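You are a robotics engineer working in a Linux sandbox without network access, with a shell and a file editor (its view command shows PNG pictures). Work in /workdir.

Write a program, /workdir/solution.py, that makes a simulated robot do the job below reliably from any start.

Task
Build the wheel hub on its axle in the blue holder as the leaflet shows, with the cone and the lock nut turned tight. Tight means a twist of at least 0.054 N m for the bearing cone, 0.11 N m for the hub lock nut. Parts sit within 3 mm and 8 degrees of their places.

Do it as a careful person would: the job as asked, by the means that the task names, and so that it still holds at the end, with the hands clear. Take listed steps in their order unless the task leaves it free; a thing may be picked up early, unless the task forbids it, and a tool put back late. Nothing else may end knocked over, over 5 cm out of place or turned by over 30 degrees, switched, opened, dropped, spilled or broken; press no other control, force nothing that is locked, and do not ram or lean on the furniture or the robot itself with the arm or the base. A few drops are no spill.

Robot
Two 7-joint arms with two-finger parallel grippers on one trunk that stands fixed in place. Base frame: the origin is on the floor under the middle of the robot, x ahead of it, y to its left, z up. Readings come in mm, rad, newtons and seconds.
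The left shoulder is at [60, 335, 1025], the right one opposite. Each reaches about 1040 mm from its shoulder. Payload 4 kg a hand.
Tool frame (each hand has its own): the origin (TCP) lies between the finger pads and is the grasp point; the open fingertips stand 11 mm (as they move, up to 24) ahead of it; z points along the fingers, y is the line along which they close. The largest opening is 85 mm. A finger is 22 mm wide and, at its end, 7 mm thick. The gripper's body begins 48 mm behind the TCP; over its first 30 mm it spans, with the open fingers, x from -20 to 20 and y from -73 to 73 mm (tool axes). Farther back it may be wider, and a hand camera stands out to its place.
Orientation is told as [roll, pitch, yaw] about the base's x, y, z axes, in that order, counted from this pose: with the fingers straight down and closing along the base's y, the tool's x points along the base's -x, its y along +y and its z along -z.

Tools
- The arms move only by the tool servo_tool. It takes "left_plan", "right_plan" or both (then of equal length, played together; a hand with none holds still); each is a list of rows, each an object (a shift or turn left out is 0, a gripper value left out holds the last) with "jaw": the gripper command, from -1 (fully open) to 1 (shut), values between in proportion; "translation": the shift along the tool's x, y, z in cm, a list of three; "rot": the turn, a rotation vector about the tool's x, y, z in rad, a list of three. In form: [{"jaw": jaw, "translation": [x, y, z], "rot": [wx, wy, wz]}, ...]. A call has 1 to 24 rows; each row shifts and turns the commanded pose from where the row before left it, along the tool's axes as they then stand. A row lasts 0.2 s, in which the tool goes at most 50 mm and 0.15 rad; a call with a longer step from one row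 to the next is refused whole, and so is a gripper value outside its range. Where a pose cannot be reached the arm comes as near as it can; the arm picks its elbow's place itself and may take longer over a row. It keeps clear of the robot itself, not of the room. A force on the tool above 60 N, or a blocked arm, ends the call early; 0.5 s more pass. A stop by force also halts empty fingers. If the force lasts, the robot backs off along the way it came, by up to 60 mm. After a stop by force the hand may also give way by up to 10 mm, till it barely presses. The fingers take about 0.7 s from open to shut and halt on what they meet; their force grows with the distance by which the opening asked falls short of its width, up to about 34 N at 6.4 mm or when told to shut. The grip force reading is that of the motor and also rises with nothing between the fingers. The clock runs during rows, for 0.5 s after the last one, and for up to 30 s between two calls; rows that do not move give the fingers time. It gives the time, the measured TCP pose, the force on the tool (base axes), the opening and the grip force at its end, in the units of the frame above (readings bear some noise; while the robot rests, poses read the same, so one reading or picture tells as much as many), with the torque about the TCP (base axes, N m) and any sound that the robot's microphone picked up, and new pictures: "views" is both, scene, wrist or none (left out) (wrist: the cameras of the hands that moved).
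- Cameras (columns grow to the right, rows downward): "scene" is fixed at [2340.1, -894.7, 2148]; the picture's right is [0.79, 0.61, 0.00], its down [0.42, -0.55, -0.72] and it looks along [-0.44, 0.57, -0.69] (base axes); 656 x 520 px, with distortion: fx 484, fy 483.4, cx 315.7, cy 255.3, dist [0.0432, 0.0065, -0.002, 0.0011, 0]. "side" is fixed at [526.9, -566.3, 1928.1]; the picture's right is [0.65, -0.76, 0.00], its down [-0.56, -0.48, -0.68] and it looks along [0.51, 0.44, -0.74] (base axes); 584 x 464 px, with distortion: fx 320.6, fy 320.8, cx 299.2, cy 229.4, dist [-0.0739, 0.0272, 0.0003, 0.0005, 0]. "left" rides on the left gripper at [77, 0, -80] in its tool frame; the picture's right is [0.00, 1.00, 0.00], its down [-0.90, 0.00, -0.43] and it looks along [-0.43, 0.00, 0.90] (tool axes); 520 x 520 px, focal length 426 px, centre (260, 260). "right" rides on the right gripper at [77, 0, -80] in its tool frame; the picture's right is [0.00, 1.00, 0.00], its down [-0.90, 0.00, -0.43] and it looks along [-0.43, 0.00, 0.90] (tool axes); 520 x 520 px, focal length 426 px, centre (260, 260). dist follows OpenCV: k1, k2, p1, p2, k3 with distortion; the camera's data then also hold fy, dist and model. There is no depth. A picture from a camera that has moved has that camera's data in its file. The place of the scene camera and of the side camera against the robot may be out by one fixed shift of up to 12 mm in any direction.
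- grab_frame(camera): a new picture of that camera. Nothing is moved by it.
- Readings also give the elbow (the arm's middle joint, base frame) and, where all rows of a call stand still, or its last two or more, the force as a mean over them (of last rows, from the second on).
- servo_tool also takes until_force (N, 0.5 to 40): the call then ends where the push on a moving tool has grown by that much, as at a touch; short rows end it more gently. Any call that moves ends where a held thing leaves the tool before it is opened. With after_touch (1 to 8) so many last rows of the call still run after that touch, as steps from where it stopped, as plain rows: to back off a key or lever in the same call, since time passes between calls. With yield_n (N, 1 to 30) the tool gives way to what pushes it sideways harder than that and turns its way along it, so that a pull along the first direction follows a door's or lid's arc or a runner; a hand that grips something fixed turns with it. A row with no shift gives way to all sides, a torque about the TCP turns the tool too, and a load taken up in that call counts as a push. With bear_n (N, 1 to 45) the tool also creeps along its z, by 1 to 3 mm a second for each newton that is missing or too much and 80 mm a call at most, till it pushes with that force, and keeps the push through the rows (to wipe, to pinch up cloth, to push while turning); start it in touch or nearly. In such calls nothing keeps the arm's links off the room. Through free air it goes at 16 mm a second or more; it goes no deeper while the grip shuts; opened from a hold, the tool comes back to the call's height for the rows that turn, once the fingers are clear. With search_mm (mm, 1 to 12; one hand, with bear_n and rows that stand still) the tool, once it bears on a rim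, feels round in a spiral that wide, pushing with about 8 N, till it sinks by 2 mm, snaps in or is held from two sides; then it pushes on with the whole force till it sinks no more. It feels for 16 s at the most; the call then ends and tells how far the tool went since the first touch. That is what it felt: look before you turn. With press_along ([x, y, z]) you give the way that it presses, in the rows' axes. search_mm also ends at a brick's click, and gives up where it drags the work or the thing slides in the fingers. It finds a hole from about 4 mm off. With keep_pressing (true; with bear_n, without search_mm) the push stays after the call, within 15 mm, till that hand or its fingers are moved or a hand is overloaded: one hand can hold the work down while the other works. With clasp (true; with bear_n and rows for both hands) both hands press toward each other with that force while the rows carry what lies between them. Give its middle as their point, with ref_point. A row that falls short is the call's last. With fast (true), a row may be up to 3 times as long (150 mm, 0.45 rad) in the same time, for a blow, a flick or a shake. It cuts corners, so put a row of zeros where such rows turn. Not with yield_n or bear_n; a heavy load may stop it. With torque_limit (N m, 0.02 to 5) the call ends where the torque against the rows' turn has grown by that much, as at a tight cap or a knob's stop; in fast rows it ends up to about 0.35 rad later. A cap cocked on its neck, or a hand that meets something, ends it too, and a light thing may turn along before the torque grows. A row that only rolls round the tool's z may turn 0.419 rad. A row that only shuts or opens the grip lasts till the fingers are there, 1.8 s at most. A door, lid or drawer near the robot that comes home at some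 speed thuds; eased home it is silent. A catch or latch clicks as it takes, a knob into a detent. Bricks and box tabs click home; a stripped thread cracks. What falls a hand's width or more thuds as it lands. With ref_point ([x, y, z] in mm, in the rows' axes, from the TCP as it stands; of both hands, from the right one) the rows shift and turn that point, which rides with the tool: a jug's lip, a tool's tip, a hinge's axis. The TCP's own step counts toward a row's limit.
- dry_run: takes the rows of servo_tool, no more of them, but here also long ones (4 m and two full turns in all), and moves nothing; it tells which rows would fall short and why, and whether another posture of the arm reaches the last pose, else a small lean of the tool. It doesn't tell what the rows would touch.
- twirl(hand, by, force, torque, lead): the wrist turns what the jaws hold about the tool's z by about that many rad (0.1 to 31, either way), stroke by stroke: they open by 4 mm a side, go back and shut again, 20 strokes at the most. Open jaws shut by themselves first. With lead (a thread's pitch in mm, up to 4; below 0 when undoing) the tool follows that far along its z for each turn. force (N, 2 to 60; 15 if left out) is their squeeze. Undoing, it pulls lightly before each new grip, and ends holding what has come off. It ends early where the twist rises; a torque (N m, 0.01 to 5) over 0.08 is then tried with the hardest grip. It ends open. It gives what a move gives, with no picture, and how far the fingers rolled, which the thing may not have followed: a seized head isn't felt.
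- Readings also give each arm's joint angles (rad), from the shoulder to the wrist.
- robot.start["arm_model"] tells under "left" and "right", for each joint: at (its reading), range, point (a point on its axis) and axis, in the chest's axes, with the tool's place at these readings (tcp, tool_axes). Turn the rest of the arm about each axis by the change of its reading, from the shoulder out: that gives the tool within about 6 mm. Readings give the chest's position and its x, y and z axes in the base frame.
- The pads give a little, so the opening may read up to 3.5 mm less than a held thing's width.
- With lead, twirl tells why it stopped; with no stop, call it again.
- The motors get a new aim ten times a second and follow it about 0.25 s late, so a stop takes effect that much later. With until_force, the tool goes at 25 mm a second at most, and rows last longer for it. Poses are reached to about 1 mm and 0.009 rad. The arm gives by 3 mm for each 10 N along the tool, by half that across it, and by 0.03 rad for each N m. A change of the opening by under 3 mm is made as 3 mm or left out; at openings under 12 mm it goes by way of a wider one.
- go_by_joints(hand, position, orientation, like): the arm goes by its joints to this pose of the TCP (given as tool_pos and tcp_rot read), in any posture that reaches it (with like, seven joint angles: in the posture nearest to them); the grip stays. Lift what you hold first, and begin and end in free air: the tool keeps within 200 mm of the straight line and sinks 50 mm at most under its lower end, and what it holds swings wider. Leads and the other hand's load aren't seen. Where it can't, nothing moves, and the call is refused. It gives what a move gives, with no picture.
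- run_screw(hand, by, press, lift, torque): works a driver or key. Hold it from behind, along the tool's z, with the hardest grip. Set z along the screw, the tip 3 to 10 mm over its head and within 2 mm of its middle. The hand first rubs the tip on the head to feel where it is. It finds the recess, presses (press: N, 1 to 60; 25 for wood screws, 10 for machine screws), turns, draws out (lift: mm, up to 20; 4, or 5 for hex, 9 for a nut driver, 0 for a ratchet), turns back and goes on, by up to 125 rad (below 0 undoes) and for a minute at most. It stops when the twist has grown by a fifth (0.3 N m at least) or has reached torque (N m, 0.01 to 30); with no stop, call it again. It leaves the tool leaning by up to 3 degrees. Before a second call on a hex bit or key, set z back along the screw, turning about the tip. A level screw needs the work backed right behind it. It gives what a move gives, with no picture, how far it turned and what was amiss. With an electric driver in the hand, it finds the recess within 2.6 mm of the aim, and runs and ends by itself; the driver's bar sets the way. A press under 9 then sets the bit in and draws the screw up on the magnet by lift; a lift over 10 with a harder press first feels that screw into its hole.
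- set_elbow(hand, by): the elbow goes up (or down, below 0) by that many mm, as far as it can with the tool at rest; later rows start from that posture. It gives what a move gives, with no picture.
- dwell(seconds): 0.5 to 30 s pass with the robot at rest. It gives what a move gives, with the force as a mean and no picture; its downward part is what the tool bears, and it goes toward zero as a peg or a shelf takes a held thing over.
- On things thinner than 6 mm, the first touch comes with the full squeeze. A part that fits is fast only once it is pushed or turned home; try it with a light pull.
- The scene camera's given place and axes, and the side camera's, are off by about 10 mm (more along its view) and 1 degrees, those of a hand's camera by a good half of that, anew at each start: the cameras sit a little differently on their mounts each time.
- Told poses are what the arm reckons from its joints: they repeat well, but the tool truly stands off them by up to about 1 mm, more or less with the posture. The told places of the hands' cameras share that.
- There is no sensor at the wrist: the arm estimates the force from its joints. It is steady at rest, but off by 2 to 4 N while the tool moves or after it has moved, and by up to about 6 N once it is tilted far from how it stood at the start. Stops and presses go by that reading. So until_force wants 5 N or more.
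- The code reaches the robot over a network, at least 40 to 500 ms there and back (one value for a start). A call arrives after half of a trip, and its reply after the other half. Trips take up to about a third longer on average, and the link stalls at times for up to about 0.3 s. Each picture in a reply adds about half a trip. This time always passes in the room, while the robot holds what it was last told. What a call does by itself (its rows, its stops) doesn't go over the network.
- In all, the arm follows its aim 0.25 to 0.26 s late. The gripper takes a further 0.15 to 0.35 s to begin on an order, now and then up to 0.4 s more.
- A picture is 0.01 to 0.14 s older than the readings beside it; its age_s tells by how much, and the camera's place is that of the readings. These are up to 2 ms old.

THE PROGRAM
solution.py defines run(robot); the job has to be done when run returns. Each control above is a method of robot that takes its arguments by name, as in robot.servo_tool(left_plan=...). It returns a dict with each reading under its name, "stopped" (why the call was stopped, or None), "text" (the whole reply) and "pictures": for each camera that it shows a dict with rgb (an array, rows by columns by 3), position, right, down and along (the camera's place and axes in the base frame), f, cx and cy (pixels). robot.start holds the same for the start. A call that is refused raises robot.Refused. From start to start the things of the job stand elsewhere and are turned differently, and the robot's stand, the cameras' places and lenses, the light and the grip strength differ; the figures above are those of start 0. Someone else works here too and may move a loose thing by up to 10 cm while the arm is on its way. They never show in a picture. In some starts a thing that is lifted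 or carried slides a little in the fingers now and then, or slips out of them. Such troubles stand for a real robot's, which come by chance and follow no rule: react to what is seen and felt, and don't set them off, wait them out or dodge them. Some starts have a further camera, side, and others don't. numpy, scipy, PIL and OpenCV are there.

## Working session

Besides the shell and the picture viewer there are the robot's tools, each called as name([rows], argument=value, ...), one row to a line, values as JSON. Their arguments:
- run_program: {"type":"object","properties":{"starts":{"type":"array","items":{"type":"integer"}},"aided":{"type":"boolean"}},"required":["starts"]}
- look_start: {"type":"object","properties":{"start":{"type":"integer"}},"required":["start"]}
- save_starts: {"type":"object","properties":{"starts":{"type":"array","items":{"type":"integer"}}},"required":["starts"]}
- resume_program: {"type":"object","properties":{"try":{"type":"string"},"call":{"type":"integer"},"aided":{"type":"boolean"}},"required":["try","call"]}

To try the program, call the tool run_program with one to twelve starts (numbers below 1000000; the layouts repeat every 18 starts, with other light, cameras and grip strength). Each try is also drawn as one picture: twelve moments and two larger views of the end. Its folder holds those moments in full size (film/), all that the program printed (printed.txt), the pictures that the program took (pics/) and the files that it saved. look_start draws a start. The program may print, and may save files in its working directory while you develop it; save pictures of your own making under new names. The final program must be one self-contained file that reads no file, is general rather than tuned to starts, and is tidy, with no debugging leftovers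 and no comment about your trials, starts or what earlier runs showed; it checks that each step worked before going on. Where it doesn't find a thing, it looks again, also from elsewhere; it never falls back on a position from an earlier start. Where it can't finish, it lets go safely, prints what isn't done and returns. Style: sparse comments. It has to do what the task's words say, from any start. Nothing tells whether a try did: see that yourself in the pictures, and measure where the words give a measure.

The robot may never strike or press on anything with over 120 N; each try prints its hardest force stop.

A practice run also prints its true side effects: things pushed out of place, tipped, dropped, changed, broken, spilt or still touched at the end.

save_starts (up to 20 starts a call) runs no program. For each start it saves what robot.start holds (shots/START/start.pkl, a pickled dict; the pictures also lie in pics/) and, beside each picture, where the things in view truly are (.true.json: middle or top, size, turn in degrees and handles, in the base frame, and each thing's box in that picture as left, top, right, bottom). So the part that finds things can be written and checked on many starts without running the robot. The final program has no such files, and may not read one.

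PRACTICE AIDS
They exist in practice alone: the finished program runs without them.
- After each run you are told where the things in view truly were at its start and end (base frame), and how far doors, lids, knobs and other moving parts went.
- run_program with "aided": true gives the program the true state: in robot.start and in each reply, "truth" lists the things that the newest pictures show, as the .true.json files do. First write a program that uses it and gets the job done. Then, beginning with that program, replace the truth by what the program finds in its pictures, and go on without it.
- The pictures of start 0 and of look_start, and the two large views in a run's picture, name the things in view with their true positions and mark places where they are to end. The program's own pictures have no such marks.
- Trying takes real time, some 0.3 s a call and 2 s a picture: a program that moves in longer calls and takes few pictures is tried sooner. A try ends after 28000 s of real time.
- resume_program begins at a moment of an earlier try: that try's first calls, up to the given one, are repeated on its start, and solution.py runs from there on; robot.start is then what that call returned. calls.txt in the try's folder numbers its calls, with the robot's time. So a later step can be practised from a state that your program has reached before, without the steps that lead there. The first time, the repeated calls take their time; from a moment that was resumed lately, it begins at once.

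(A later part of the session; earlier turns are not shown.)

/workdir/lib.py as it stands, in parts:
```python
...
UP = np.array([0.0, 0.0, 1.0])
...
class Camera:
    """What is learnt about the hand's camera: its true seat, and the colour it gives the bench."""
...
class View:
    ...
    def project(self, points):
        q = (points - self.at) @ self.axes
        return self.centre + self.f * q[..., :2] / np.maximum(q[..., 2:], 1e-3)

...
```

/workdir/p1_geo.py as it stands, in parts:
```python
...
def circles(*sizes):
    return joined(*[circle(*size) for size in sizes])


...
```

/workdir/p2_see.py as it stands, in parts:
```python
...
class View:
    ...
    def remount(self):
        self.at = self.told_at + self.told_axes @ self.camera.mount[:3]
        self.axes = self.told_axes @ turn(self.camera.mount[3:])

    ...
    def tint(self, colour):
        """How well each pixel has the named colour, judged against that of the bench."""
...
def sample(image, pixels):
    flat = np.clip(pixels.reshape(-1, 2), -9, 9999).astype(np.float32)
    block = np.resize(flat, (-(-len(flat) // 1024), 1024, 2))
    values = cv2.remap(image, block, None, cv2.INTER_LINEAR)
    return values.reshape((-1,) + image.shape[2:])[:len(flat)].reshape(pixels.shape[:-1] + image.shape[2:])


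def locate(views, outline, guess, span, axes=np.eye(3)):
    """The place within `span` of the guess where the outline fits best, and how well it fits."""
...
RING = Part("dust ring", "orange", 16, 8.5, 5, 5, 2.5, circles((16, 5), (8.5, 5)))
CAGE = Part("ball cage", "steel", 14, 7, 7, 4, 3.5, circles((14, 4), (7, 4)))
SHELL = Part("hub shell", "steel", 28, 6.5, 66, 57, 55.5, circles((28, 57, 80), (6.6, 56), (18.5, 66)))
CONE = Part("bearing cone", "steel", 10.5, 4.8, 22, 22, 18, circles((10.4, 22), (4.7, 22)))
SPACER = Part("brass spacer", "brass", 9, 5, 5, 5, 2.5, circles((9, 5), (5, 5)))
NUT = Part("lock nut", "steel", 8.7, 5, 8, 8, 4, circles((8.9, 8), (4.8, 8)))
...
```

```bash
cd /workdir; for s in 1 12 16; do echo == $s; grep -v -e "cand" -e "   T " runs/023_start$s/printed.txt | cut -c1-170; done | head -330
```

```text
== 1
[17 32s] holder [450.06 491.92 750.45] 0.547 134.717 [-2.37  1.17  5.6   0.    0.01  0.01] 2151
[17 32s] leaflet [182.41 830.53   9.   887.88]
[17 32s] stock {'axle': [array([299.81, 518.87, 759.45])], 'dust ring': [array([615.8 , 374.41, 767.8 ]), array([590.22, 417.38, 767.7 ])], 'ball cage': [array([659.26, 3
[22 45s] bore [449.56 491.22 750.45] 0.567
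[27 52s] close axle [299.81 518.87 759.45] [300.16 519.17 760.45]
[27 52s] grip 0.0 -0.0 0.0
[27 52s] block 141.592
[33 65s] down [ 0.14 -0.67 -0.15] None
[37 72s] hold axle 0.515 0.03 [-3.53 -2.74 -3.98] 8.8
[43 85s] lower [-0.48 -0.47  0.15] 7.154 None
[44 88s] lower [-0.38 -0.47 -0.35] -3.346 None
[51 100s] tip [  0.7   0.7 143.5] 0.546
[56 110s] close dust ring [590.22 417.38 767.7 ] [590.42 416.53 768.45]
[56 110s] grip 4.5 -0.65 0.47
[63 125s] down [-0.19 -0.5   0.02] None
[68 134s] hold dust ring 0.738 0.0 [-0.9  -0.4  -0.15] 31.9
[74 146s] lower [ 0.05 -0.43 -0.85] 132.65 None
[75 150s] lower [0.91 0.13 1.05] 50.05 None
[76 154s] lower [-0.31  0.74  2.15] 36.65 None
[84 166s] tip [  0.55   0.9  144.45] 0.565
[84 166s] seen dust ring [ 0.51  1.07 -0.55] 0.705
[90 176s] close ball cage [633.36 443.07 766.8 ] [632.56 443.12 768.45]
[90 176s] grip 1.311 -0.65 0.47
[97 190s] down [-0.25  0.43 -0.48] None
[101 198s] hold ball cage 0.506 0.0 [-0.55  0.06 -0.95] 28.1
[107 209s] lower [-0.43 -0.46  0.5 ] 134.951 None
[108 214s] lower [0.11 0.   0.15] 54.651 None
[109 218s] lower [0.27 0.04 5.65] 45.65 stopped in row 13 (left hand): the force on the tool changed by as much as was asked; the commanded pose now lies on the row's lin
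[110 223s] wiggle [ 0.6   0.61 45.16] None
[118 236s] tip [  0.85   1.2  144.  ] 0.58
[118 236s] seen ball cage [0.52 0.57 0.9 ] 0.508
[123 245s] SHORT [-0.22  0.51 -4.21] -0.003 -0.004 [-1.73  0.54 -1.1   1.71  0.17  0.84  0.77]
[124 245s] close hub shell [490.96 611.22 749.65] [490.46 611.07 750.45]
[124 245s] grip 1.302 -0.65 0.47
[128 256s] down [0.34 0.96 0.56] None
[133 265s] hold hub shell 0.472 -0.04 [-0.46  0.2   0.52] 55.6
[136 273s] lower [-0.71  0.25  0.74] 130.74 None
[137 278s] lower [ 0.83  0.41 -1.36] 50.341 None
[138 280s] lower [1.44 0.98 8.84] 46.04 stopped in row 8 (left hand): the force on the tool changed by as much as was asked; the commanded pose now lies on the row's line
[139 286s] wiggle [ 2.53  0.88 39.94] None
[147 299s] tip [  0.55   1.2  144.25] 0.462
[147 299s] seen hub shell [ 2.71  0.37 -0.9 ] 0.447
[149 306s] SHORT [-1.47  0.41 -4.15] -0.003 -0.013 [ 0.27  0.66  0.1   1.78  0.64  0.47 -1.36]
[152 308s] close ball cage [659.26 399.92 765.9 ] [658.41 399.27 768.45]
[152 308s] grip 1.049 0.52 0.47
[159 322s] down [-1.06 -0.25 -0.48] None
[163 331s] hold ball cage 0.508 0.0 [-0.68  0.24 -1.5 ] 27.6
[168 340s] lower [ 0.08 -0.44  0.17] 134.422 None
[169 342s] lower [0.67 0.28 0.32] 122.822 None
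[170 345s] lower [-0.85  1.21  0.73] 108.728 None
[177 356s] tip [  0.85   0.9  144.  ] 0.412
[177 356s] seen ball cage [ 1.17 -0.13  0.7 ] 0.373
[182 367s] close dust ring [615.8  374.41 767.8 ] [616.   373.71 768.45]
[182 367s] grip 2.358 1.17 0.47
[189 380s] down [-0.05 -0.02 -0.28] None
[193 389s] hold dust ring 0.714 0.0 [-0.16 -0.13 -0.45] 31.2
[198 399s] lower [-0.37  0.31  0.78] 134.781 None
[199 401s] lower [ 0.16  0.07 -0.02] 123.481 None
[200 404s] lower [ 0.76 -0.17  1.89] 110.887 None
[207 415s] tip [  0.85   1.05 143.65] 0.601
[207 415s] seen dust ring [ 1.22  0.17 -1.15] 0.636
[213 425s] close bearing cone [370.26 566.57 750.7 ] [369.91 566.57 750.45]
[213 425s] grip 6.232 -0.91 0.25
[220 439s] down [0.1  0.33 0.1 ] None
[225 447s] hold bearing cone 0.406 -0.04 [0.64 0.29 2.53] 20.8
[228 454s] lower [ 0.22 -0.02 -0.64] 133.007 None
[229 456s] lower [ 0.52  0.69 -0.19] 110.807 None
[230 459s] lower [0.74 0.04 8.3 ] 104.798 stopped in row 11 (left hand): the force on the tool changed by as much as was asked; the commanded pose now lies on the row's l
[231 464s] wiggle [  1.54   0.92 104.62] None
[238 476s] tip [  0.5   1.  143.8] 0.449
[238 476s] seen bearing cone [0.31 0.67 3.45] 0.419
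[246 512s] twirl [ 0.76  0.32 -1.28] -3.141 31.6 None ['fingers rolled: 6.283', 'strokes: 3']
[248 545s] twirl [-0.34  0.32 -1.68] -3.152 31.6 None ['fingers rolled: 6.283', 'strokes: 3']
[250 578s] twirl [-0.44  0.12 -0.28] -3.151 31.6 None ['fingers rolled: 6.283', 'strokes: 3']
[256 617s] twirl [-0.34  0.62 -1.48] -3.152 31.6 None ['fingers rolled: 6.283', 'strokes: 3']
[262 660s] twirl [ 0.26  0.02 -0.58] -0.995 31.9 the twist at the wrist rose to the torque asked for ['fingers rolled: 4.136', 'strokes: 4']
[265 675s] twirl [-1.14  0.42  0.22] -1.182 31.6 the twist at the wrist rose to the torque asked for ['fingers rolled: 0.14', 'strokes: 2']
[271 685s] tip [  0.35   1.2  143.8 ] 0.46
[271 685s] seen bearing cone [0.16 0.52 0.25] 0.418
[276 696s] close brass spacer [641.42 332.27 768.25] [641.27 330.9  768.45]
[276 696s] grip 1.312 0.65 0.47
[283 709s] down [-0.16  0.95  0.41] None
[287 718s] hold brass spacer 0.754 0.0 [-0.95 -0.14 -2.7 ] 18.0
[293 729s] lower [-0.45 -0.39  0.4 ] 134.195 None
[294 732s] lower [ 0.    0.2  -0.21] 119.791 None
[301 743s] tip [  0.85   1.05 142.75] 0.559
[301 743s] seen brass spacer [ 0.17  0.47 -0.85] 0.509
[306 753s] close lock nut [684.36 357.27 768.6 ] [684.21 356.57 768.45]
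[306 753s] grip 0.986 0.489 0.47
[310 762s] down [0.47 0.5  0.3 ] None
[314 771s] hold lock nut 0.473 0.0 [-0.7   0.09 -0.6 ] 16.8
[320 782s] lower [-0.02 -0.55  0.56] 133.308 None
[321 784s] lower [ 0.35 -0.09  2.2 ] 127.7 None
[328 796s] tip [  1.05   0.85 143.2 ] 0.415
[328 796s] seen lock nut [ 0.02  0.02 -2.7 ] 0.314
[336 832s] twirl [-0.26  0.66 -1.86] -3.14 29.2 None ['fingers rolled: 6.283', 'strokes: 3']
[339 867s] twirl [-1.26  0.36 -0.86] -3.142 29.5 None ['fingers rolled: 6.283', 'strokes: 3']
[341 900s] twirl [-0.96  0.36 -0.46] -3.143 29.5 None ['fingers rolled: 6.283', 'strokes: 3']
[345 936s] twirl [-1.56 -0.24 -0.86] -3.14 29.5 None ['fingers rolled: 6.283', 'strokes: 3']
[351 975s] twirl [-0.96 -0.04 -1.26] -3.135 29.5 None ['fingers rolled: 6.283', 'strokes: 3']
[353 1009s] twirl [-0.56  0.56 -0.66] -3.133 29.2 None ['fingers rolled: 6.283', 'strokes: 3']
[359 1030s] twirl [-0.56  0.56 -0.06] -2.749 26.4 the twist at the wrist rose to the torque asked for ['fingers rolled: 0.593', 'strokes: 2']
[365 1049s] twirl [-0.46  0.26  0.54] -2.896 26.4 the twist at the wrist rose to the torque asked for ['fingers rolled: 0.035', 'strokes: 2']
[371 1061s] tip [  0.55   1.2  144.4 ] 0.383
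[371 1061s] seen lock nut [ 0.01 -0.33 -1.55] 0.351
[371 1061s] END 1386.308
== 12
[17 31s] holder [662.93  80.44 749.81] 0.547 90.306 [-2.23  5.32 -2.74  0.   -0.01 -0.01] 2021
[17 31s] leaflet [744.48 459.3    9.   887.24]
[17 31s] stock {'axle': [array([580.93, 277.54, 761.11])], 'dust ring': [array([ 571.35, -124.22,  765.56]), array([570.45, -74.14, 764.76])], 'ball cage': [array([620.98
[22 46s] bore [663.28  80.09 749.81] 0.559
[27 54s] close axle [580.93 277.54 761.11] [581.23 277.69 759.81]
[27 54s] grip 0.0 -0.0 0.0
[27 54s] block 86.868
[30 63s] down [-0.33 -0.19  0.29] None
[34 71s] hold axle 0.455 0.0 [ 1.23 -0.42 -0.6 ] 8.9
[40 84s] lower [ 0.86 -0.07 -0.3 ] 6.698 None
[41 87s] lower [0.45 0.08 2.5 ] -0.497 None
[48 98s] tip [ -0.55  -0.15 145.4 ] 0.637
[52 108s] SHORT [-24.32  20.22  -0.31] -0.002 0.001 [ 0.42  1.44 -0.72  0.02  0.25  1.8   1.78]
[53 108s] close dust ring [ 571.35 -124.22  765.56] [ 572.2  -122.87  767.81]
[53 108s] grip 3.745 1.43 0.47
[60 124s] down [ 0.42 -0.26  0.36] None
[64 133s] hold dust ring 0.772 0.0 [ 1.29 -1.31 -0.31] 31.4
[70 145s] lower [-0.68 -0.02  0.4 ] 135.799 None
[71 151s] lower [-0.98 -0.3   0.09] 49.085 None
[72 154s] lower [-0.06  0.55  1.91] 36.413 None
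[80 168s] tip [ -0.5    0.15 144.45] 0.63
[80 168s] seen dust ring [-0.86  0.15 -1.7 ] 0.725
[85 177s] close ball cage [ 621.73 -122.51  767.76] [ 621.73 -123.01  767.81]
[85 177s] grip 0.0 -0.0 0.47
[92 192s] down [-0.37  0.54  0.26] None
[96 200s] hold ball cage 0.538 0.0 [ 1.18 -0.66 -1.8 ] 27.4
[101 210s] lower [ 0.4  -0.14  0.45] 134.899 None
[102 216s] lower [ 0.79 -0.05  0.4 ] 54.899 None
[103 219s] lower [-0.14  0.25  3.81] 43.807 None
[111 233s] tip [ -0.65   0.3  145.  ] 0.643
[111 233s] seen ball cage [-1.06  0.36  0.45] 0.556
[116 242s] close hub shell [811.88 -60.81 749.56] [812.08 -61.31 749.81]
[116 242s] grip 3.6 -0.0 0.65
[120 253s] down [-0.47 -0.48 -1.  ] None
[124 262s] hold hub shell 0.57 0.0 [ 1.17 -1.21  0.39] 55.1
[128 271s] lower [-0.1  -0.46  1.5 ] 132.498 None
[129 277s] lower [ 0.28 -0.37 -0.8 ] 50.898 None
[130 280s] lower [ 0.43 -0.49  2.8 ] 40.005 None
[138 293s] tip [ -0.15   0.15 144.75] 0.562
[138 293s] seen hub shell [-1.35  0.    0.6 ] 0.516
[143 303s] close ball cage [620.98 -72.76 767.01] [621.28 -73.11 767.81]
[143 303s] grip 0.786 0.39 0.47
[149 315s] down [-0.04  0.01  0.16] None
[153 324s] hold ball cage 0.54 0.0 [ 1.16 -0.71 -1.6 ] 27.4
[157 333s] lower [0.37 0.31 0.56] 135.307 None
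[158 334s] lower [-0.36  0.13  0.91] 123.407 None
[159 338s] lower [0.45 0.14 0.51] 108.514 None
[166 349s] tip [  0.    0.3 144.2] 0.559
[166 349s] seen ball cage [-1.5  -0.29 -0.9 ] 0.47
[171 358s] close dust ring [570.45 -74.14 764.76] [570.5  -73.29 767.81]
[171 358s] grip 1.572 -0.78 0.47
[177 371s] down [-0.37 -0.06 -0.04] None
[181 379s] hold dust ring 0.776 0.0 [ 0.77 -0.88  0.1 ] 31.4
[187 391s] lower [ 0.14 -0.06 -0.39] 133.812 None
[188 393s] lower [-0.46 -0.41  0.21] 123.712 None
[189 396s] lower [0.26 0.12 2.42] 111.419 None
[196 408s] tip [ -0.5    0.   143.95] 0.649
[196 408s] seen dust ring [-2.26 -1.05 -0.95] 0.664
[201 416s] close bearing cone [770.68  30.99 749.56] [771.38  30.64 749.81]
[201 416s] grip 12.435 -0.0 0.25
[205 426s] down [ 0.09  0.27 -0.66] None
[210 436s] hold bearing cone 0.466 -0.04 [ 1.8  -0.93  2.67] 20.7
[216 448s] lower [0.45 0.41 0.8 ] 134.749 None
[217 450s] lower [-0.47 -0.29 -0.55] 110.449 None
[218 452s] lower [ 1.53 -0.62 13.89] 110.388 stopped in row 8 (left hand): the force on the tool changed by as much as was asked; the commanded pose now lies on the row's
[219 458s] wiggle [  1.08  -0.22 104.9 ] None
[221 462s] SHORT [-1.   0.2 -5.2] -0.001 0.0 [ 0.53  0.68  0.27  1.24 -0.23  0.96  0.17]
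[226 470s] tip [ -0.5    0.15 143.75] 0.539
[226 470s] seen bearing cone [-0.01 -0.3   1.2 ] 0.403
[230 510s] twirl [ 1.2  -0.11  0.56] -0.004 30.3 None ['fingers rolled: 6.283', 'strokes: 4']
[236 551s] twirl [ 1.    1.29 -0.84] -0.002 31.4 None ['fingers rolled: 6.283', 'strokes: 4']
[242 591s] twirl [ 0.2   0.89 -1.44] -0.002 31.4 None ['fingers rolled: 6.283', 'strokes: 4']
[248 632s] twirl [ 1.    0.69 -1.04] -0.009 31.4 None ['fingers rolled: 6.283', 'strokes: 4']
[253 664s] twirl [ 1.    1.49 -0.34] -0.305 31.4 the twist at the wrist rose to the torque asked for ['fingers rolled: 3.194', 'strokes: 4']
[259 684s] twirl [ 0.2  -0.21 -0.54] -0.403 31.8 the twist at the wrist rose to the torque asked for ['fingers rolled: 0.035', 'strokes: 2']
[265 694s] tip [  0.35   0.   144.8 ] 0.589
[265 694s] seen bearing cone [ 0.36 -0.2  -2.2 ] 0.429
[270 704s] close brass spacer [ 572.91 -174.    765.21] [ 571.71 -173.75  767.81]
[270 704s] grip 0.0 -0.0 0.47
[274 714s] down [ 0.17 -0.1  -0.55] None
[278 723s] hold brass spacer 0.79 0.0 [ 0.2 -0.4 -3.3] 17.8
[283 733s] lower [ 0.04  0.11 -0.61] 134.193 None
[284 737s] lower [ 0.7  -0.09 -0.01] 119.993 None
[291 748s] tip [  0.    -0.15 144.1 ] 0.646
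[291 748s] seen brass spacer [ 0.65 -0.35 -1.5 ] 0.568
[296 758s] close lock nut [ 622.38 -172.56  767.61] [ 621.73 -173.11  767.81]
[296 758s] grip 0.595 -0.295 0.47
[302 771s] down [ 0.13  0.67 -0.76] None
[306 780s] hold lock nut 0.505 0.0 [ 0.71 -0.13  1.65] 16.6
[309 787s] lower [ 0.23 -0.38  0.14] 134.244 None
[310 790s] lower [ 0.49 -0.05  3.96] 129.457 None
[312 794s] SHORT [-0.9 -0.1 -5.1] 0.0 0.0 [ 0.35  0.58 -0.06  1.49  0.06  0.61 -0.04]
[317 802s] tip [ -0.15   0.   144.45] 0.612
[317 802s] seen lock nut [-0.5  0.3 -0.9] 0.385
[325 848s] twirl [ 0.05  0.51 -0.92] -0.005 25.5 None ['fingers rolled: 6.283', 'strokes: 4']
[331 888s] twirl [0.25 1.11 0.08] -0.003 25.9 None ['fingers rolled: 6.283', 'strokes: 4']
[334 924s] twirl [ 0.75  0.21 -1.02] -0.004 25.9 None ['fingers rolled: 6.283', 'strokes: 4']
[336 958s] twirl [ 1.05  1.31 -0.62] -0.002 25.9 None ['fingers rolled: 6.283', 'strokes: 4']
[338 992s] twirl [ 0.35  1.11 -1.12] -0.007 25.9 None ['fingers rolled: 6.283', 'strokes: 4']
[340 1025s] twirl [ 1.25  0.51 -0.62] -2.454 25.9 the twist at the wrist rose to the torque asked for ['fingers rolled: 5.428', 'strokes: 4']
[342 1047s] twirl [ 0.35 -0.29  0.18] 0.483 29.2 the twist at the wrist rose to the torque asked for ['fingers rolled: 0.035', 'strokes: 2']
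[348 1058s] tip [ -0.15   0.   145.1 ] 0.597
[348 1058s] seen lock nut [-0.35  0.   -0.25] 0.408
[348 1058s] END 1331.595
== 16
[17 25s] holder [665.35  80.94 750.12] 0.533 89.978 [-2.55 -3.55  9.99 -0.01 -0.    0.01] 2440
[17 25s] leaflet [754.03 542.99   9.   887.55]
[17 25s] stock {'axle': [array([611.3 , 221.14, 759.12])], 'dust ring': [array([ 634.2 , -124.08,  767.22]), array([621.39, -76.34, 765.57])], 'ball cage': [array([ 682.7
[22 38s] bore [664.95  80.59 750.12] 0.568
[27 44s] close axle [611.3  221.14 759.12] [602.75 225.69 760.12]
[27 44s] grip 0.0 -0.0 0.0
[27 44s] block 92.27
[33 55s] down [0.45 0.01 0.38] None
[37 62s] hold axle 0.44 0.0 [-0.26  0.22 -0.9 ] 8.8
[41 70s] lower [ 0.17 -0.35 -0.3 ] 6.701 None
[42 73s] lower [-0.09  0.11  2.  ] -1.0 None
[49 83s] tip [  0.3   0.5 145.2] 0.574
[54 91s] close dust ring [ 634.2  -124.08  767.22] [ 633.9  -124.58  768.12]
[54 91s] grip 1.969 0.13 0.47
[61 102s] down [-0.49 -0.22 -0.25] None
[65 110s] hold dust ring 0.745 -0.08 [ 0.14 -0.6  -1.83] 30.8
[70 118s] lower [-0.04  0.08 -0.11] 135.092 None
[71 123s] lower [ 0.19 -0.6   1.31] 50.307 None
[72 126s] lower [ 0.44 -0.11  1.61] 36.107 None
[80 138s] tip [  0.85   0.   144.  ] 0.594
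[80 138s] seen dust ring [ 0.57  0.5  -0.9 ] 0.712
[85 145s] close ball cage [ 682.7  -111.21  767.62] [ 682.55 -111.56  768.12]
[85 145s] grip 0.0 -0.0 0.47
[90 154s] down [-0.49  0.06 -0.45] None
[94 162s] hold ball cage 0.49 -0.04 [ 0.25 -0.11 -1.81] 27.3
[98 169s] lower [-0.03  0.34  0.65] 134.654 None
[99 174s] lower [-1.32  0.35 -0.65] 53.847 None
[100 177s] lower [-0.15  0.2   5.45] 45.447 stopped in row 12 (left hand): the force on the tool changed by as much as was asked; the commanded pose now lies on the row's
[101 182s] wiggle [ 0.3   0.   44.98] None
[105 189s] SHORT [ 0.2   0.6  -4.28] 0.004 -0.005 [ 0.21  0.59 -0.27  1.54  0.29  0.53 -0.21]
[109 194s] tip [  1.05   0.15 144.  ] 0.597
[109 194s] seen ball cage [0.17 0.85 1.8 ] 0.538
[114 200s] close hub shell [725.6  154.99 750.07] [725.6  154.84 750.12]
[114 200s] grip 0.521 -0.26 0.47
[121 212s] down [ 0.18 -0.49  0.49] None
[126 220s] hold hub shell 0.427 0.0 [-0.27 -0.27  0.55] 55.6
[131 230s] lower [ 0.6  -0.12 -0.35] 129.651 None
[132 234s] lower [-0.12  0.58  0.75] 52.451 None
[133 238s] lower [0.9  0.24 2.95] 40.153 None
[141 249s] tip [  1.2    0.35 145.15] 0.546
[141 249s] seen hub shell [1.07 1.06 0.1 ] 0.501
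[146 256s] close ball cage [669.85 -63.06 768.22] [670.   -63.21 768.12]
[146 256s] grip 0.0 -0.0 0.47
[153 268s] down [-0.4   0.41 -0.05] None
[158 277s] hold ball cage 0.498 -0.04 [-0.17  0.23 -2.19] 27.3
[164 286s] lower [-0.43 -0.27  0.15] 135.303 None
[165 288s] lower [-0.53 -0.42 -1.1 ] 121.403 None
[166 290s] lower [ 0.39 -0.38  1.3 ] 109.303 None
[173 300s] tip [  1.4   0.5 144.8] 0.528
[173 300s] seen ball cage [ 0.88  1.06 -1.05] 0.471
[178 307s] close dust ring [621.39 -76.34 765.57] [621.89 -75.49 768.12]
[178 307s] grip 0.524 0.26 0.47
[185 319s] down [ 0.13 -0.76  0.15] None
[189 326s] hold dust ring 0.743 0.0 [ 0.01 -0.76 -0.8 ] 31.5
[195 336s] lower [-0.07  0.07 -0.5 ] 134.3 None
[196 337s] lower [ 0.54 -0.05 -0.2 ] 123.3 None
[197 340s] lower [-0.32  0.7   1.1 ] 110.1 None
[204 349s] tip [  1.05   0.35 144.05] 0.624
[204 349s] seen dust ring [0.37 2.56 0.  ] 0.65
[209 357s] close bearing cone [ 771.2  -166.41  760.02] [ 771.5  -166.46  760.12]
[209 357s] grip 3.6 -0.0 0.65
[213 365s] down [ 0.42 -0.86 -0.1 ] None
[217 374s] hold bearing cone 0.472 -0.04 [-0.02 -0.53  0.89] 20.6
[221 381s] lower [0.04 0.13 0.33] 134.379 None
[222 383s] lower [-0.51 -0.48 -0.22] 110.779 None
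[223 386s] lower [ 0.52 -0.5   3.91] 100.411 None
[230 396s] tip [  1.2   -0.35 143.4 ] 0.523
[230 396s] seen bearing cone [ 0.92 -0.01 -1.9 ] 0.429
[235 435s] twirl [ 0.13 -0.42 -0.55] -0.011 31.5 None ['fingers rolled: 6.283', 'strokes: 4']
[238 470s] twirl [-0.37 -1.02 -0.45] -0.005 31.5 None ['fingers rolled: 6.283', 'strokes: 4']
[240 504s] twirl [-0.77 -0.52 -0.55] -0.012 31.5 None ['fingers rolled: 6.283', 'strokes: 4']
[246 542s] twirl [-0.97 -0.72 -0.65] -0.007 31.5 None ['fingers rolled: 6.283', 'strokes: 4']
[250 558s] twirl [-0.07 -0.22 -0.35] -0.611 31.5 the twist at the wrist rose to the torque asked for ['fingers rolled: 0.384', 'strokes: 2']
[252 571s] twirl [-0.37 -0.92 -0.05] -0.691 31.8 the twist at the wrist rose to the torque asked for ['fingers rolled: 0.035', 'strokes: 2']
[258 580s] tip [  0.5   0.  144.1] 0.556
[258 580s] seen bearing cone [ 0.51 -0.15 -0.75] 0.425
[263 588s] close brass spacer [ 647.2  -171.54  767.12] [ 646.65 -172.54  768.12]
[263 588s] grip 0.0 -0.0 0.47
[268 598s] down [ 0.4  -0.43  0.34] None
[272 606s] hold brass spacer 0.765 0.0 [-0.12 -0.27 -2.9 ] 17.8
[278 616s] lower [-0.63  0.18 -0.89] 133.21 None
[279 618s] lower [-0.34 -0.62 -0.49] 119.51 None
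[286 628s] tip [  0.5    0.   143.65] 0.635
[286 628s] seen brass spacer [-0.14 -0.35 -1.95] 0.553
[291 636s] close lock nut [ 695.2  -159.51  768.02] [ 695.55 -159.71  768.12]
[291 636s] grip 0.26 -0.129 0.47
[296 645s] down [ 0.3  -0.37 -0.47] None
[300 653s] hold lock nut 0.458 0.0 [ 0.78 -0.51  2.29] 17.1
[303 659s] lower [ 0.52  0.73 -0.04] 133.612 None
[304 661s] lower [ 0.11 -0.93  4.12] 129.625 None
[311 671s] tip [  1.05  -0.15 143.45] 0.575
[311 671s] seen lock nut [-0.48  0.35 -1.05] 0.38
[317 713s] twirl [-1.15 -0.66 -0.53] 0.001 25.9 None ['fingers rolled: 6.283', 'strokes: 4']
[319 747s] twirl [-1.15  0.04 -1.03] 0.0 25.9 None ['fingers rolled: 6.283', 'strokes: 4']
[324 784s] twirl [-0.85 -0.06 -0.73] -0.006 25.9 None ['fingers rolled: 6.283', 'strokes: 4']
[326 818s] twirl [-0.55  0.04 -0.03] -0.011 25.9 None ['fingers rolled: 6.283', 'strokes: 4']
[332 856s] twirl [-0.25  0.14 -1.93] -0.009 25.9 None ['fingers rolled: 6.283', 'strokes: 4']
[335 891s] twirl [-0.45 -0.56 -0.83] -0.009 25.9 None ['fingers rolled: 6.283', 'strokes: 4']
[339 907s] twirl [-0.75 -0.26 -0.53] -0.381 25.9 the twist at the wrist rose to the torque asked for ['fingers rolled: 0.314', 'strokes: 2']
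[341 920s] twirl [-0.15  0.34 -0.13] -0.547 25.9 the twist at the wrist rose to the torque asked for ['fingers rolled: 0.035', 'strokes: 2']
[347 929s] tip [  1.    -0.15 144.3 ] 0.579
[347 929s] seen lock nut [-0.13  0.15 -1.15] 0.394
[347 929s] END 1300.713
```

```bash
cd /workdir; cat runs/023_start5/printed.txt | cut -c1-200 | head -70; tail -12 runs/023_start5/calls.txt | cut -c1-300
```

```text
[17 33s] holder [664.95  81.12 749.89] 0.531 90.06 [ 0.32 -2.4  -6.15 -0.01 -0.   -0.01] 2372
[17 33s] leaflet [682.06 559.13   9.   887.32]
[17 33s] cand axle [701.15 210.62 750.39] 0.303 0.11 3
[17 33s] cand dust ring [675.29 -68.89 766.84] 0.655 0.655 2
[17 33s] cand dust ring [ 692.38 -116.75  765.99] 0.689 0.689 2
[17 33s] cand ball cage [738.9  -99.23 768.44] 0.596 0.595 2
[17 33s] cand ball cage [722.55 -52.33 766.39] 0.584 0.565 3
[17 33s] cand ball cage [696.65  79.32 766.39] 0.338 0.177 2
[17 33s] cand hub shell [566.05 131.37 750.84] 0.565 0.432 2
[17 33s] cand bearing cone [697.95  80.07 759.04] 0.62 0.512 2
[17 33s] cand brass spacer [ 708.46 -163.99  765.29] 0.626 0.613 2
[17 33s] cand lock nut [ 755.95 -146.33  768.09] 0.724 0.71 2
[17 33s] stock {'axle': [array([701.15, 210.62, 750.39])], 'dust ring': [array([ 692.38, -116.75,  765.99]), array([675.29, -68.89, 766.84])], 'ball cage': [array([738.9 , -99.23, 768.44]), array([722
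[22 47s] bore [664.25  81.12 749.89] 0.574
[28 56s] cand axle [700.1  214.97 758.99] 0.519 0.271 2
[28 56s] close axle [701.15 210.62 750.39] [700.45 214.97 759.89]
[28 56s] grip 0.0 -0.0 0.0
[28 56s] block 69.434
[31 65s] down [ 0.05 -0.27  0.11] None
[35 73s]    T hub axle [639.0, 112.0, 887.0] -151.0 0 [814.0, 960.0]
[35 73s]    T axle block [700.0, 215.0, 764.0] -112.0 0 [750.0, 777.0]
[35 73s] hold axle 0.458 0.0 [-0.88 -0.28 -1.7 ] 8.3
[39 83s] lower [ 0.11 -0.48 -0.3 ] 6.702 None
[40 86s] lower [ 0.21 -0.58  1.5 ] -1.498 None
[45 95s]    T hub axle [666.0, 80.0, 850.0] -152.0 0 [777.0, 923.0]
[47 98s] tip [  1.7   -0.35 144.8 ] 0.58
[52 108s] cand dust ring [675.44 -69.39 767.44] 0.722 0.722 2
[52 108s] cand dust ring [ 692.38 -116.65  767.19] 0.724 0.724 2
[52 108s] close dust ring [675.29 -68.89 766.84] [675.44 -69.39 767.89]
[52 108s] grip 1.287 0.13 0.47
[59 122s] down [ 0.2  -0.96  0.28] None
[64 132s]    T dust ring [629.0, 94.0, 945.0] -67.0 0 [942.0, 947.0]
[64 132s]    T hub lock nut [756.0, -147.0, 772.0] -70.0 0 [768.0, 776.0]
[64 132s] hold dust ring 0.744 0.0 [ 0.56 -1.37 -0.46] 30.8
[70 144s] lower [ 0.01 -0.31  1.15] 135.951 None
[71 150s] lower [-0.96  0.76 -1.55] 47.451 None
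[72 153s] lower [-0.37 -0.64  1.76] 36.263 None
[78 164s]    T hub axle [664.0, 80.0, 850.0] -150.0 0 [777.0, 923.0]
[78 164s]    T dust ring [664.0, 81.0, 817.0] -67.0 0 [814.0, 819.0]
[80 167s] tip [  0.    -0.15 145.9 ] 0.539
[80 167s] seen dust ring [-0.15  0.35  0.35] 0.716
[86 178s] cand ball cage [722.7  -52.48 767.44] 0.63 0.61 2
[86 178s] cand ball cage [739.6  -99.48 767.29] 0.613 0.597 2
[86 178s] cand ball cage [ 758.95 -156.33  749.89] 0.377 0.126 1
[86 178s] close ball cage [722.55 -52.33 766.39] [722.7  -52.48 767.89]
[86 178s] grip 0.0 -0.0 0.47
[93 192s] down [ 0.34 -0.09  0.48] None
[98 202s]    T ball cage [627.0, 96.0, 946.0] -64.0 1 [942.0, 950.0]
[98 202s]    T dust ring [693.0, -117.0, 770.0] -70.0 0 [768.0, 773.0]
[98 202s] hold ball cage 0.484 -0.04 [ 0.63 -0.64 -0.49] 27.2
[104 214s] lower [-0.35 -0.48  0.26] 136.164 None
[105 220s] lower [-0.15 -0.37 -0.14] 54.364 None
[106 223s] lower [-0.08 -0.73  6.42] 46.418 stopped in row 12 (left hand): the force on the tool changed by as much as was asked; the commanded pose now lies on the row's line, as far along as the too
[107 228s] wiggle [ 1.08 -1.66 46.1 ] None
[112 239s] SHORT [-0.6   0.38 -4.03] -0.002 -0.006 [ 0.51  0.41  0.03  1.7   0.05  0.57 -0.12]
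[113 239s]    T hub axle [665.0, 80.0, 850.0] -150.0 0 [777.0, 923.0]
[113 239s]    T dust ring [666.0, 79.0, 816.0] -69.0 0 [814.0, 819.0]
[113 239s]    T ball cage [665.0, 80.0, 823.0] -68.0 2 [819.0, 827.0]
[115 242s] tip [  0.85  -0.7  145.65] 0.57
[115 242s] seen ball cage [0.02 0.14 3.3 ] 0.542
[120 252s] cand hub shell [566.2  130.72 749.99] 0.547 0.533 2
[120 252s] close hub shell [566.05 131.37 750.84] [566.2  130.72 749.89]
[120 252s] grip 1.302 0.65 0.47
[127 266s] down [0.27 0.42 0.52] None
[129 271s] STOP servo_tool stopped in row 7 (left hand): the held thing left the tool; the commanded pose is now the measured one
[129 271s] SHORT [-0.08  0.12 -0.81] 0.004 0.005 [ 0.94  0.66  0.55  1.87  0.03  0.35 -0.84]
[129 271s] END 228.22
Traceback (most recent call last):
118 248.8 s grab_frame
119 251.5 s servo_tool
120 252.0 s grab_frame
121 254.5 s servo_tool
122 257.1 s servo_tool
123 258.6 s servo_tool
124 260.2 s servo_tool
125 261.7 s servo_tool
126 263.3 s servo_tool
127 266.4 s servo_tool
128 268.9 s servo_tool
129 271.0 s servo_tool
```

```bash
cd /workdir
cat > ld.py <<'E'
import pickle, glob, re, numpy as np, cv2, lib
from lib import *
np.set_printoptions(precision=2, suppress=True, linewidth=220)
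lib.debug = lambda *a: None
def load(run, n):
    d = pickle.load(open(f"{run}/v{n:03d}.pkl", "rb"))
    p = dict(d["pic"]); p["rgb"] = cv2.imdecode(p["rgb"], 1)
    c = Camera(); c.mount = d["mount"]; c.bench_colour = d["colour"]
    v = View(p, c, d["opening"]); v.d = d
    return v
def events(run, word):
    out = []
    for l in open(f"{run}/printed.txt"):
        m = re.match(r"\[(\d+) \d+s\] " + word + r" (.*)", l)
        if m: out.append((int(m[1]), m[2]))
    return out
def shots(run): return sorted(int(f[-7:-4]) for f in glob.glob(run + "/v???.pkl"))
def last(run, n, k=2): return [load(run, m) for m in [m for m in shots(run) if m <= n][-k:]]
def crop(v, p, r=70, s=2):
    x, y = v.project(p).astype(int); im = cv2.copyMakeBorder(v.rgb, r+200, r+200, r+200, r+200, 0)
    return cv2.resize(im[y+200:y+200+2*r, x+200:x+200+2*r], None, fx=s, fy=s, interpolation=cv2.INTER_CUBIC)
def save(name, rows):
    w = max(sum(i.shape[1] for i in r) for r in rows)
    im = np.vstack([np.pad(np.hstack(r), ((0,0),(0,w-sum(i.shape[1] for i in r)),(0,0))) for r in rows])
    cv2.imwrite(name, im[..., ::-1])
E
cat > t1.py <<'E'
from ld import *
rows=[]
for run in ["runs/022_start3","runs/023_start1","runs/023_start12","runs/023_start16"]:
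    ev = events(run,"tip"); r=[]
    for n,_ in ev:
        vs = last(run,n); b=vs[0].d["base"]
        r.append(crop(vs[0], b+100*UP, 80, 1.25))
    rows.append(r[:6]); rows.append(r[6:])
save("v/a.png", rows)
E
python3 t1.py
```

```text
(no output)
```

View /workdir/v/a.png

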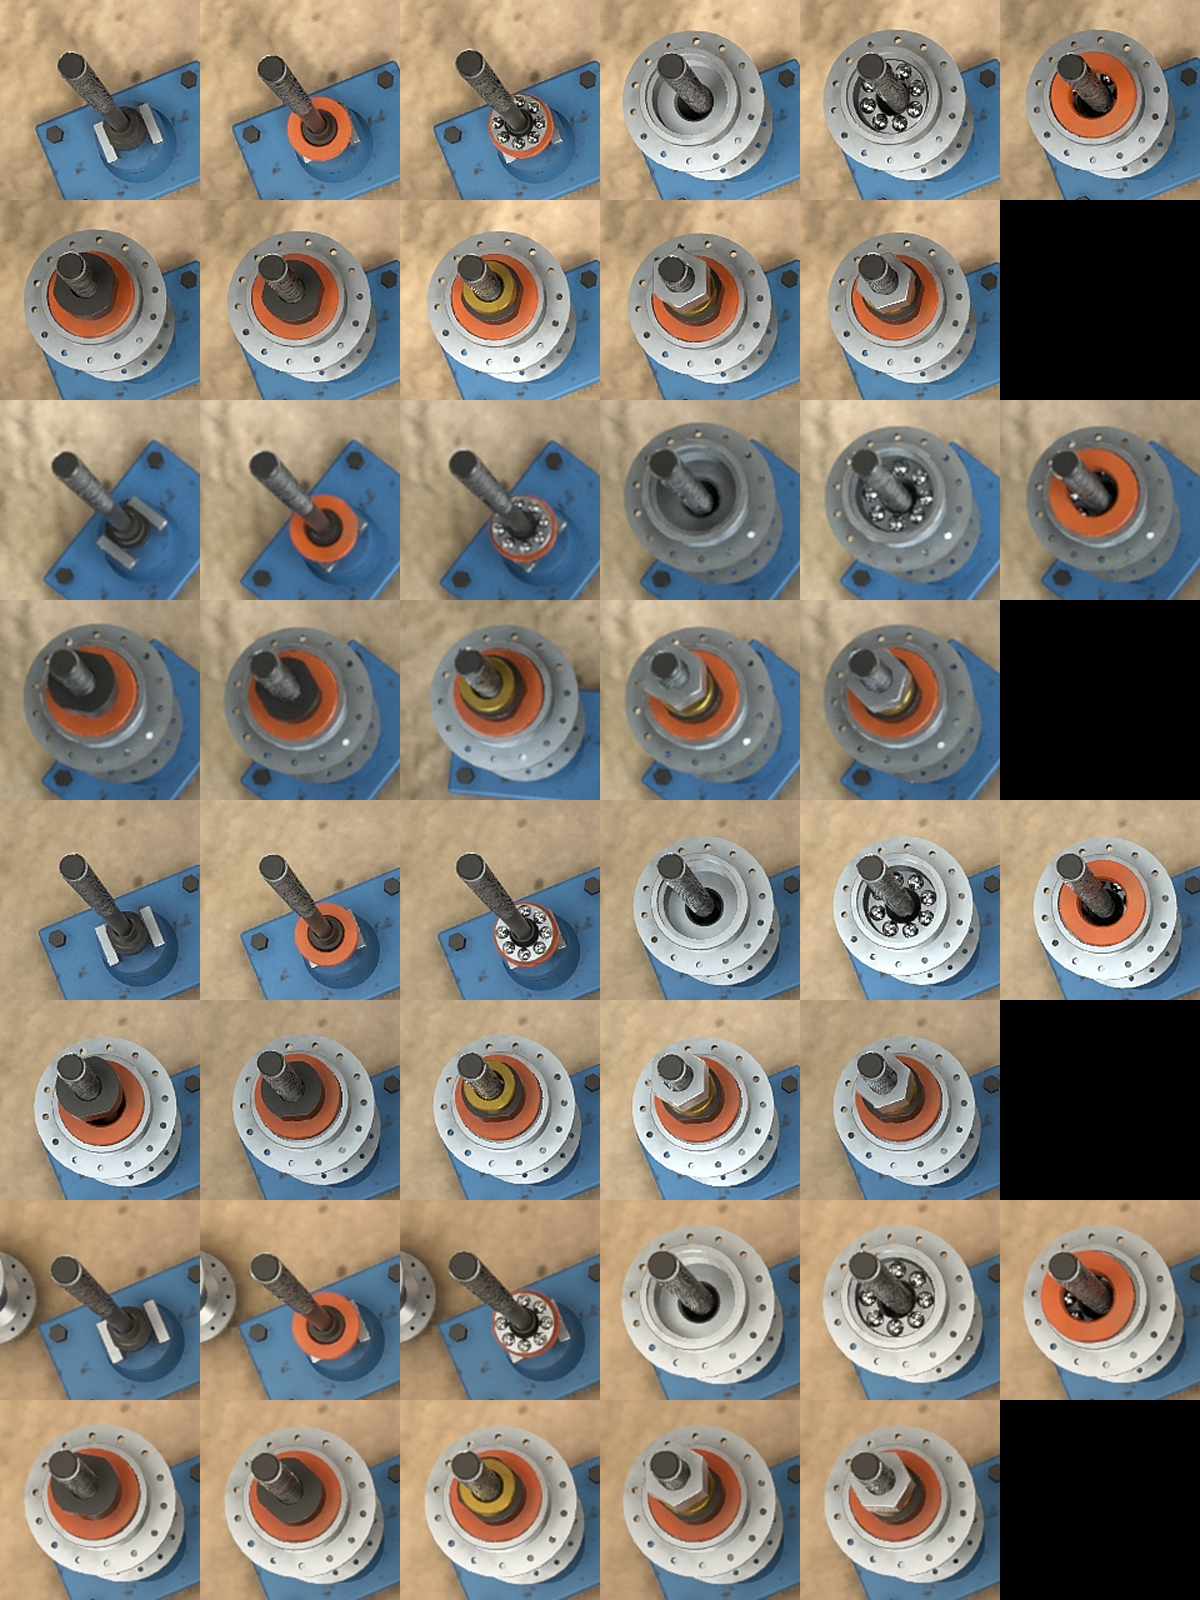

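```bash
cd /workdir; cat > t2.py <<'E'
from ld import *
steps=[(RING,37),(CAGE,42.5),(SHELL,39.7),(CAGE,96),(RING,103),(CONE,99),(CONE,95),(SPACER,117),(NUT,128),(NUT,122)]
def change(a,b,part,place):
    pts = place + circles(*[(part.hole+(part.radius-part.hole)*t, part.face, 24) for t in (0.35,0.7)])[0]
    d=[np.linalg.norm(sample(cv2.GaussianBlur(u.logs,(0,0),1.5),u.project(pts))-sample(cv2.GaussianBlur(v.logs,(0,0),1.5),v.project(pts)),axis=1) for u,v in zip(a,b)]
    return np.round([np.median(d), np.mean(d)],2)
for run in ["runs/022_start3","runs/023_start1","runs/023_start12","runs/023_start16"]:
    ev = events(run,"tip"); V=[last(run,n) for n,_ in ev]; b=V[0][0].d["base"]
    print(run, [change(V[i],V[i+1],p,b+s*UP) for i,(p,s) in enumerate(steps)])
    print("  neg", change(V[6],V[7],SPACER,b+117*UP), change(V[9],V[10],NUT,b+128*UP), change(V[1],V[2],SHELL,b+39.7*UP), change(V[0],V[1],SHELL,b+39.7*UP))
    print("  fit before", np.round([locate(V[i],p.outline,b+(s+3)*UP,[3,3,7])[1] for i,(p,s) in enumerate(steps)],2))
    print("  fit after ", np.round([locate(V[i+1],p.outline,b+(s+3)*UP,[3,3,7])[1] for i,(p,s) in enumerate(steps)],2))
    print("  tip null", np.round([locate(V[i],tip_outline,b+146*UP+d,[3,3,3])[1] for i in (0,3,5) for d in ([15,0,0],[0,15,0],[-15,0,0],[0,-15,0])],2))
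E
python3 t2.py
```

```text
runs/022_start3 [array([1.3 , 1.26], dtype=float32), array([0.98, 0.87], dtype=float32), array([0.45, 0.53], dtype=float32), array([0.26, 0.34], dtype=float32), array([1.16, 1.02], dtype=float32), array([0.74, 0.71], dtype=float32), array([0.18, 0.21], dtype=float32), array([0.98, 0.77], dtype=float32), array([0.68, 0.67], dtype=float32), array([0.06, 0.11], dtype=float32)]
  neg [0.15 0.15] [0.08 0.15] [0.06 0.22] [0.08 0.3 ]
  fit before [0.27 0.46 0.19 0.41 0.34 0.36 0.43 0.28 0.42 0.39]
  fit after  [0.73 0.5  0.51 0.43 0.67 0.42 0.46 0.56 0.39 0.43]
  tip null [0.06 0.21 0.22 0.05 0.08 0.33 0.31 0.13 0.1  0.32 0.33 0.2 ]
runs/023_start1 [array([1.34, 1.25], dtype=float32), array([1.03, 0.93], dtype=float32), array([0.49, 0.49], dtype=float32), array([0.19, 0.23], dtype=float32), array([1.11, 0.98], dtype=float32), array([0.67, 0.66], dtype=float32), array([0.11, 0.15], dtype=float32), array([0.92, 0.81], dtype=float32), array([0.69, 0.71], dtype=float32), array([0.08, 0.12], dtype=float32)]
  neg [0.09 0.11] [0.1  0.15] [0.06 0.22] [0.07 0.3 ]
  fit before [0.27 0.44 0.14 0.4  0.31 0.31 0.42 0.29 0.39 0.3 ]
  fit after  [0.71 0.51 0.45 0.38 0.64 0.42 0.42 0.51 0.31 0.35]
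  tip null [0.03 0.25 0.36 0.14 0.07 0.16 0.26 0.23 0.07 0.27 0.44 0.23]
runs/023_start12 [array([1.12, 1.13], dtype=float32), array([0.93, 0.83], dtype=float32), array([0.39, 0.45], dtype=float32), array([0.23, 0.33], dtype=float32), array([0.95, 0.85], dtype=float32), array([0.66, 0.6 ], dtype=float32), array([0.15, 0.15], dtype=float32), array([0.96, 0.77], dtype=float32), array([0.75, 0.67], dtype=float32), array([0.13, 0.13], dtype=float32)]
  neg [0.14 0.15] [0.14 0.18] [0.06 0.23] [0.09 0.31]
  fit before [0.28 0.47 0.14 0.46 0.36 0.3  0.4  0.28 0.41 0.39]
  fit after  [0.73 0.56 0.52 0.47 0.66 0.4  0.43 0.57 0.39 0.41]
  tip null [0.03 0.19 0.22 0.03 0.07 0.21 0.36 0.1  0.06 0.26 0.33 0.13]
runs/023_start16 [array([1.18, 1.15], dtype=float32), array([0.95, 0.88], dtype=float32), array([0.41, 0.51], dtype=float32), array([0.19, 0.24], dtype=float32), array([0.99, 0.85], dtype=float32), array([0.59, 0.6 ], dtype=float32), array([0.07, 0.1 ], dtype=float32), array([0.97, 0.76], dtype=float32), array([0.81, 0.65], dtype=float32), array([0.05, 0.11], dtype=float32)]
  neg [0.04 0.07] [0.05 0.1 ] [0.08 0.21] [0.12 0.3 ]
  fit before [0.26 0.44 0.16 0.46 0.32 0.3  0.43 0.26 0.41 0.38]
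  fit after  [0.71 0.54 0.5  0.47 0.65 0.43 0.42 0.55 0.38 0.39]
  tip null [0.04 0.27 0.23 0.06 0.07 0.29 0.28 0.12 0.07 0.28 0.32 0.2 ]
```

```bash
cd /workdir; cat > t3.py <<'E'
from ld import *
import sys
rows=[]
for run in ["runs/023_start1","runs/023_start5","runs/023_start12"]:
    vs=[load(run,n) for n in (11,13,15,17)]
    d=load(run,22).d
    r=[];r2=[]
    for v in vs:
        v.camera.mount=d["mount"]; v.camera.bench_colour=d["colour"]; v.remount()
        r.append(cv2.resize(v.rgb,(300,300),interpolation=cv2.INTER_AREA))
        r2.append(cv2.resize(np.uint8(np.dstack([v.tint("bare")*v.tint("clear")]*3)*255),(300,300),interpolation=cv2.INTER_AREA))
    rows+= [r,r2]
save("v/a.png", rows)
E
python3 t3.py
```

```text
(no output)
```

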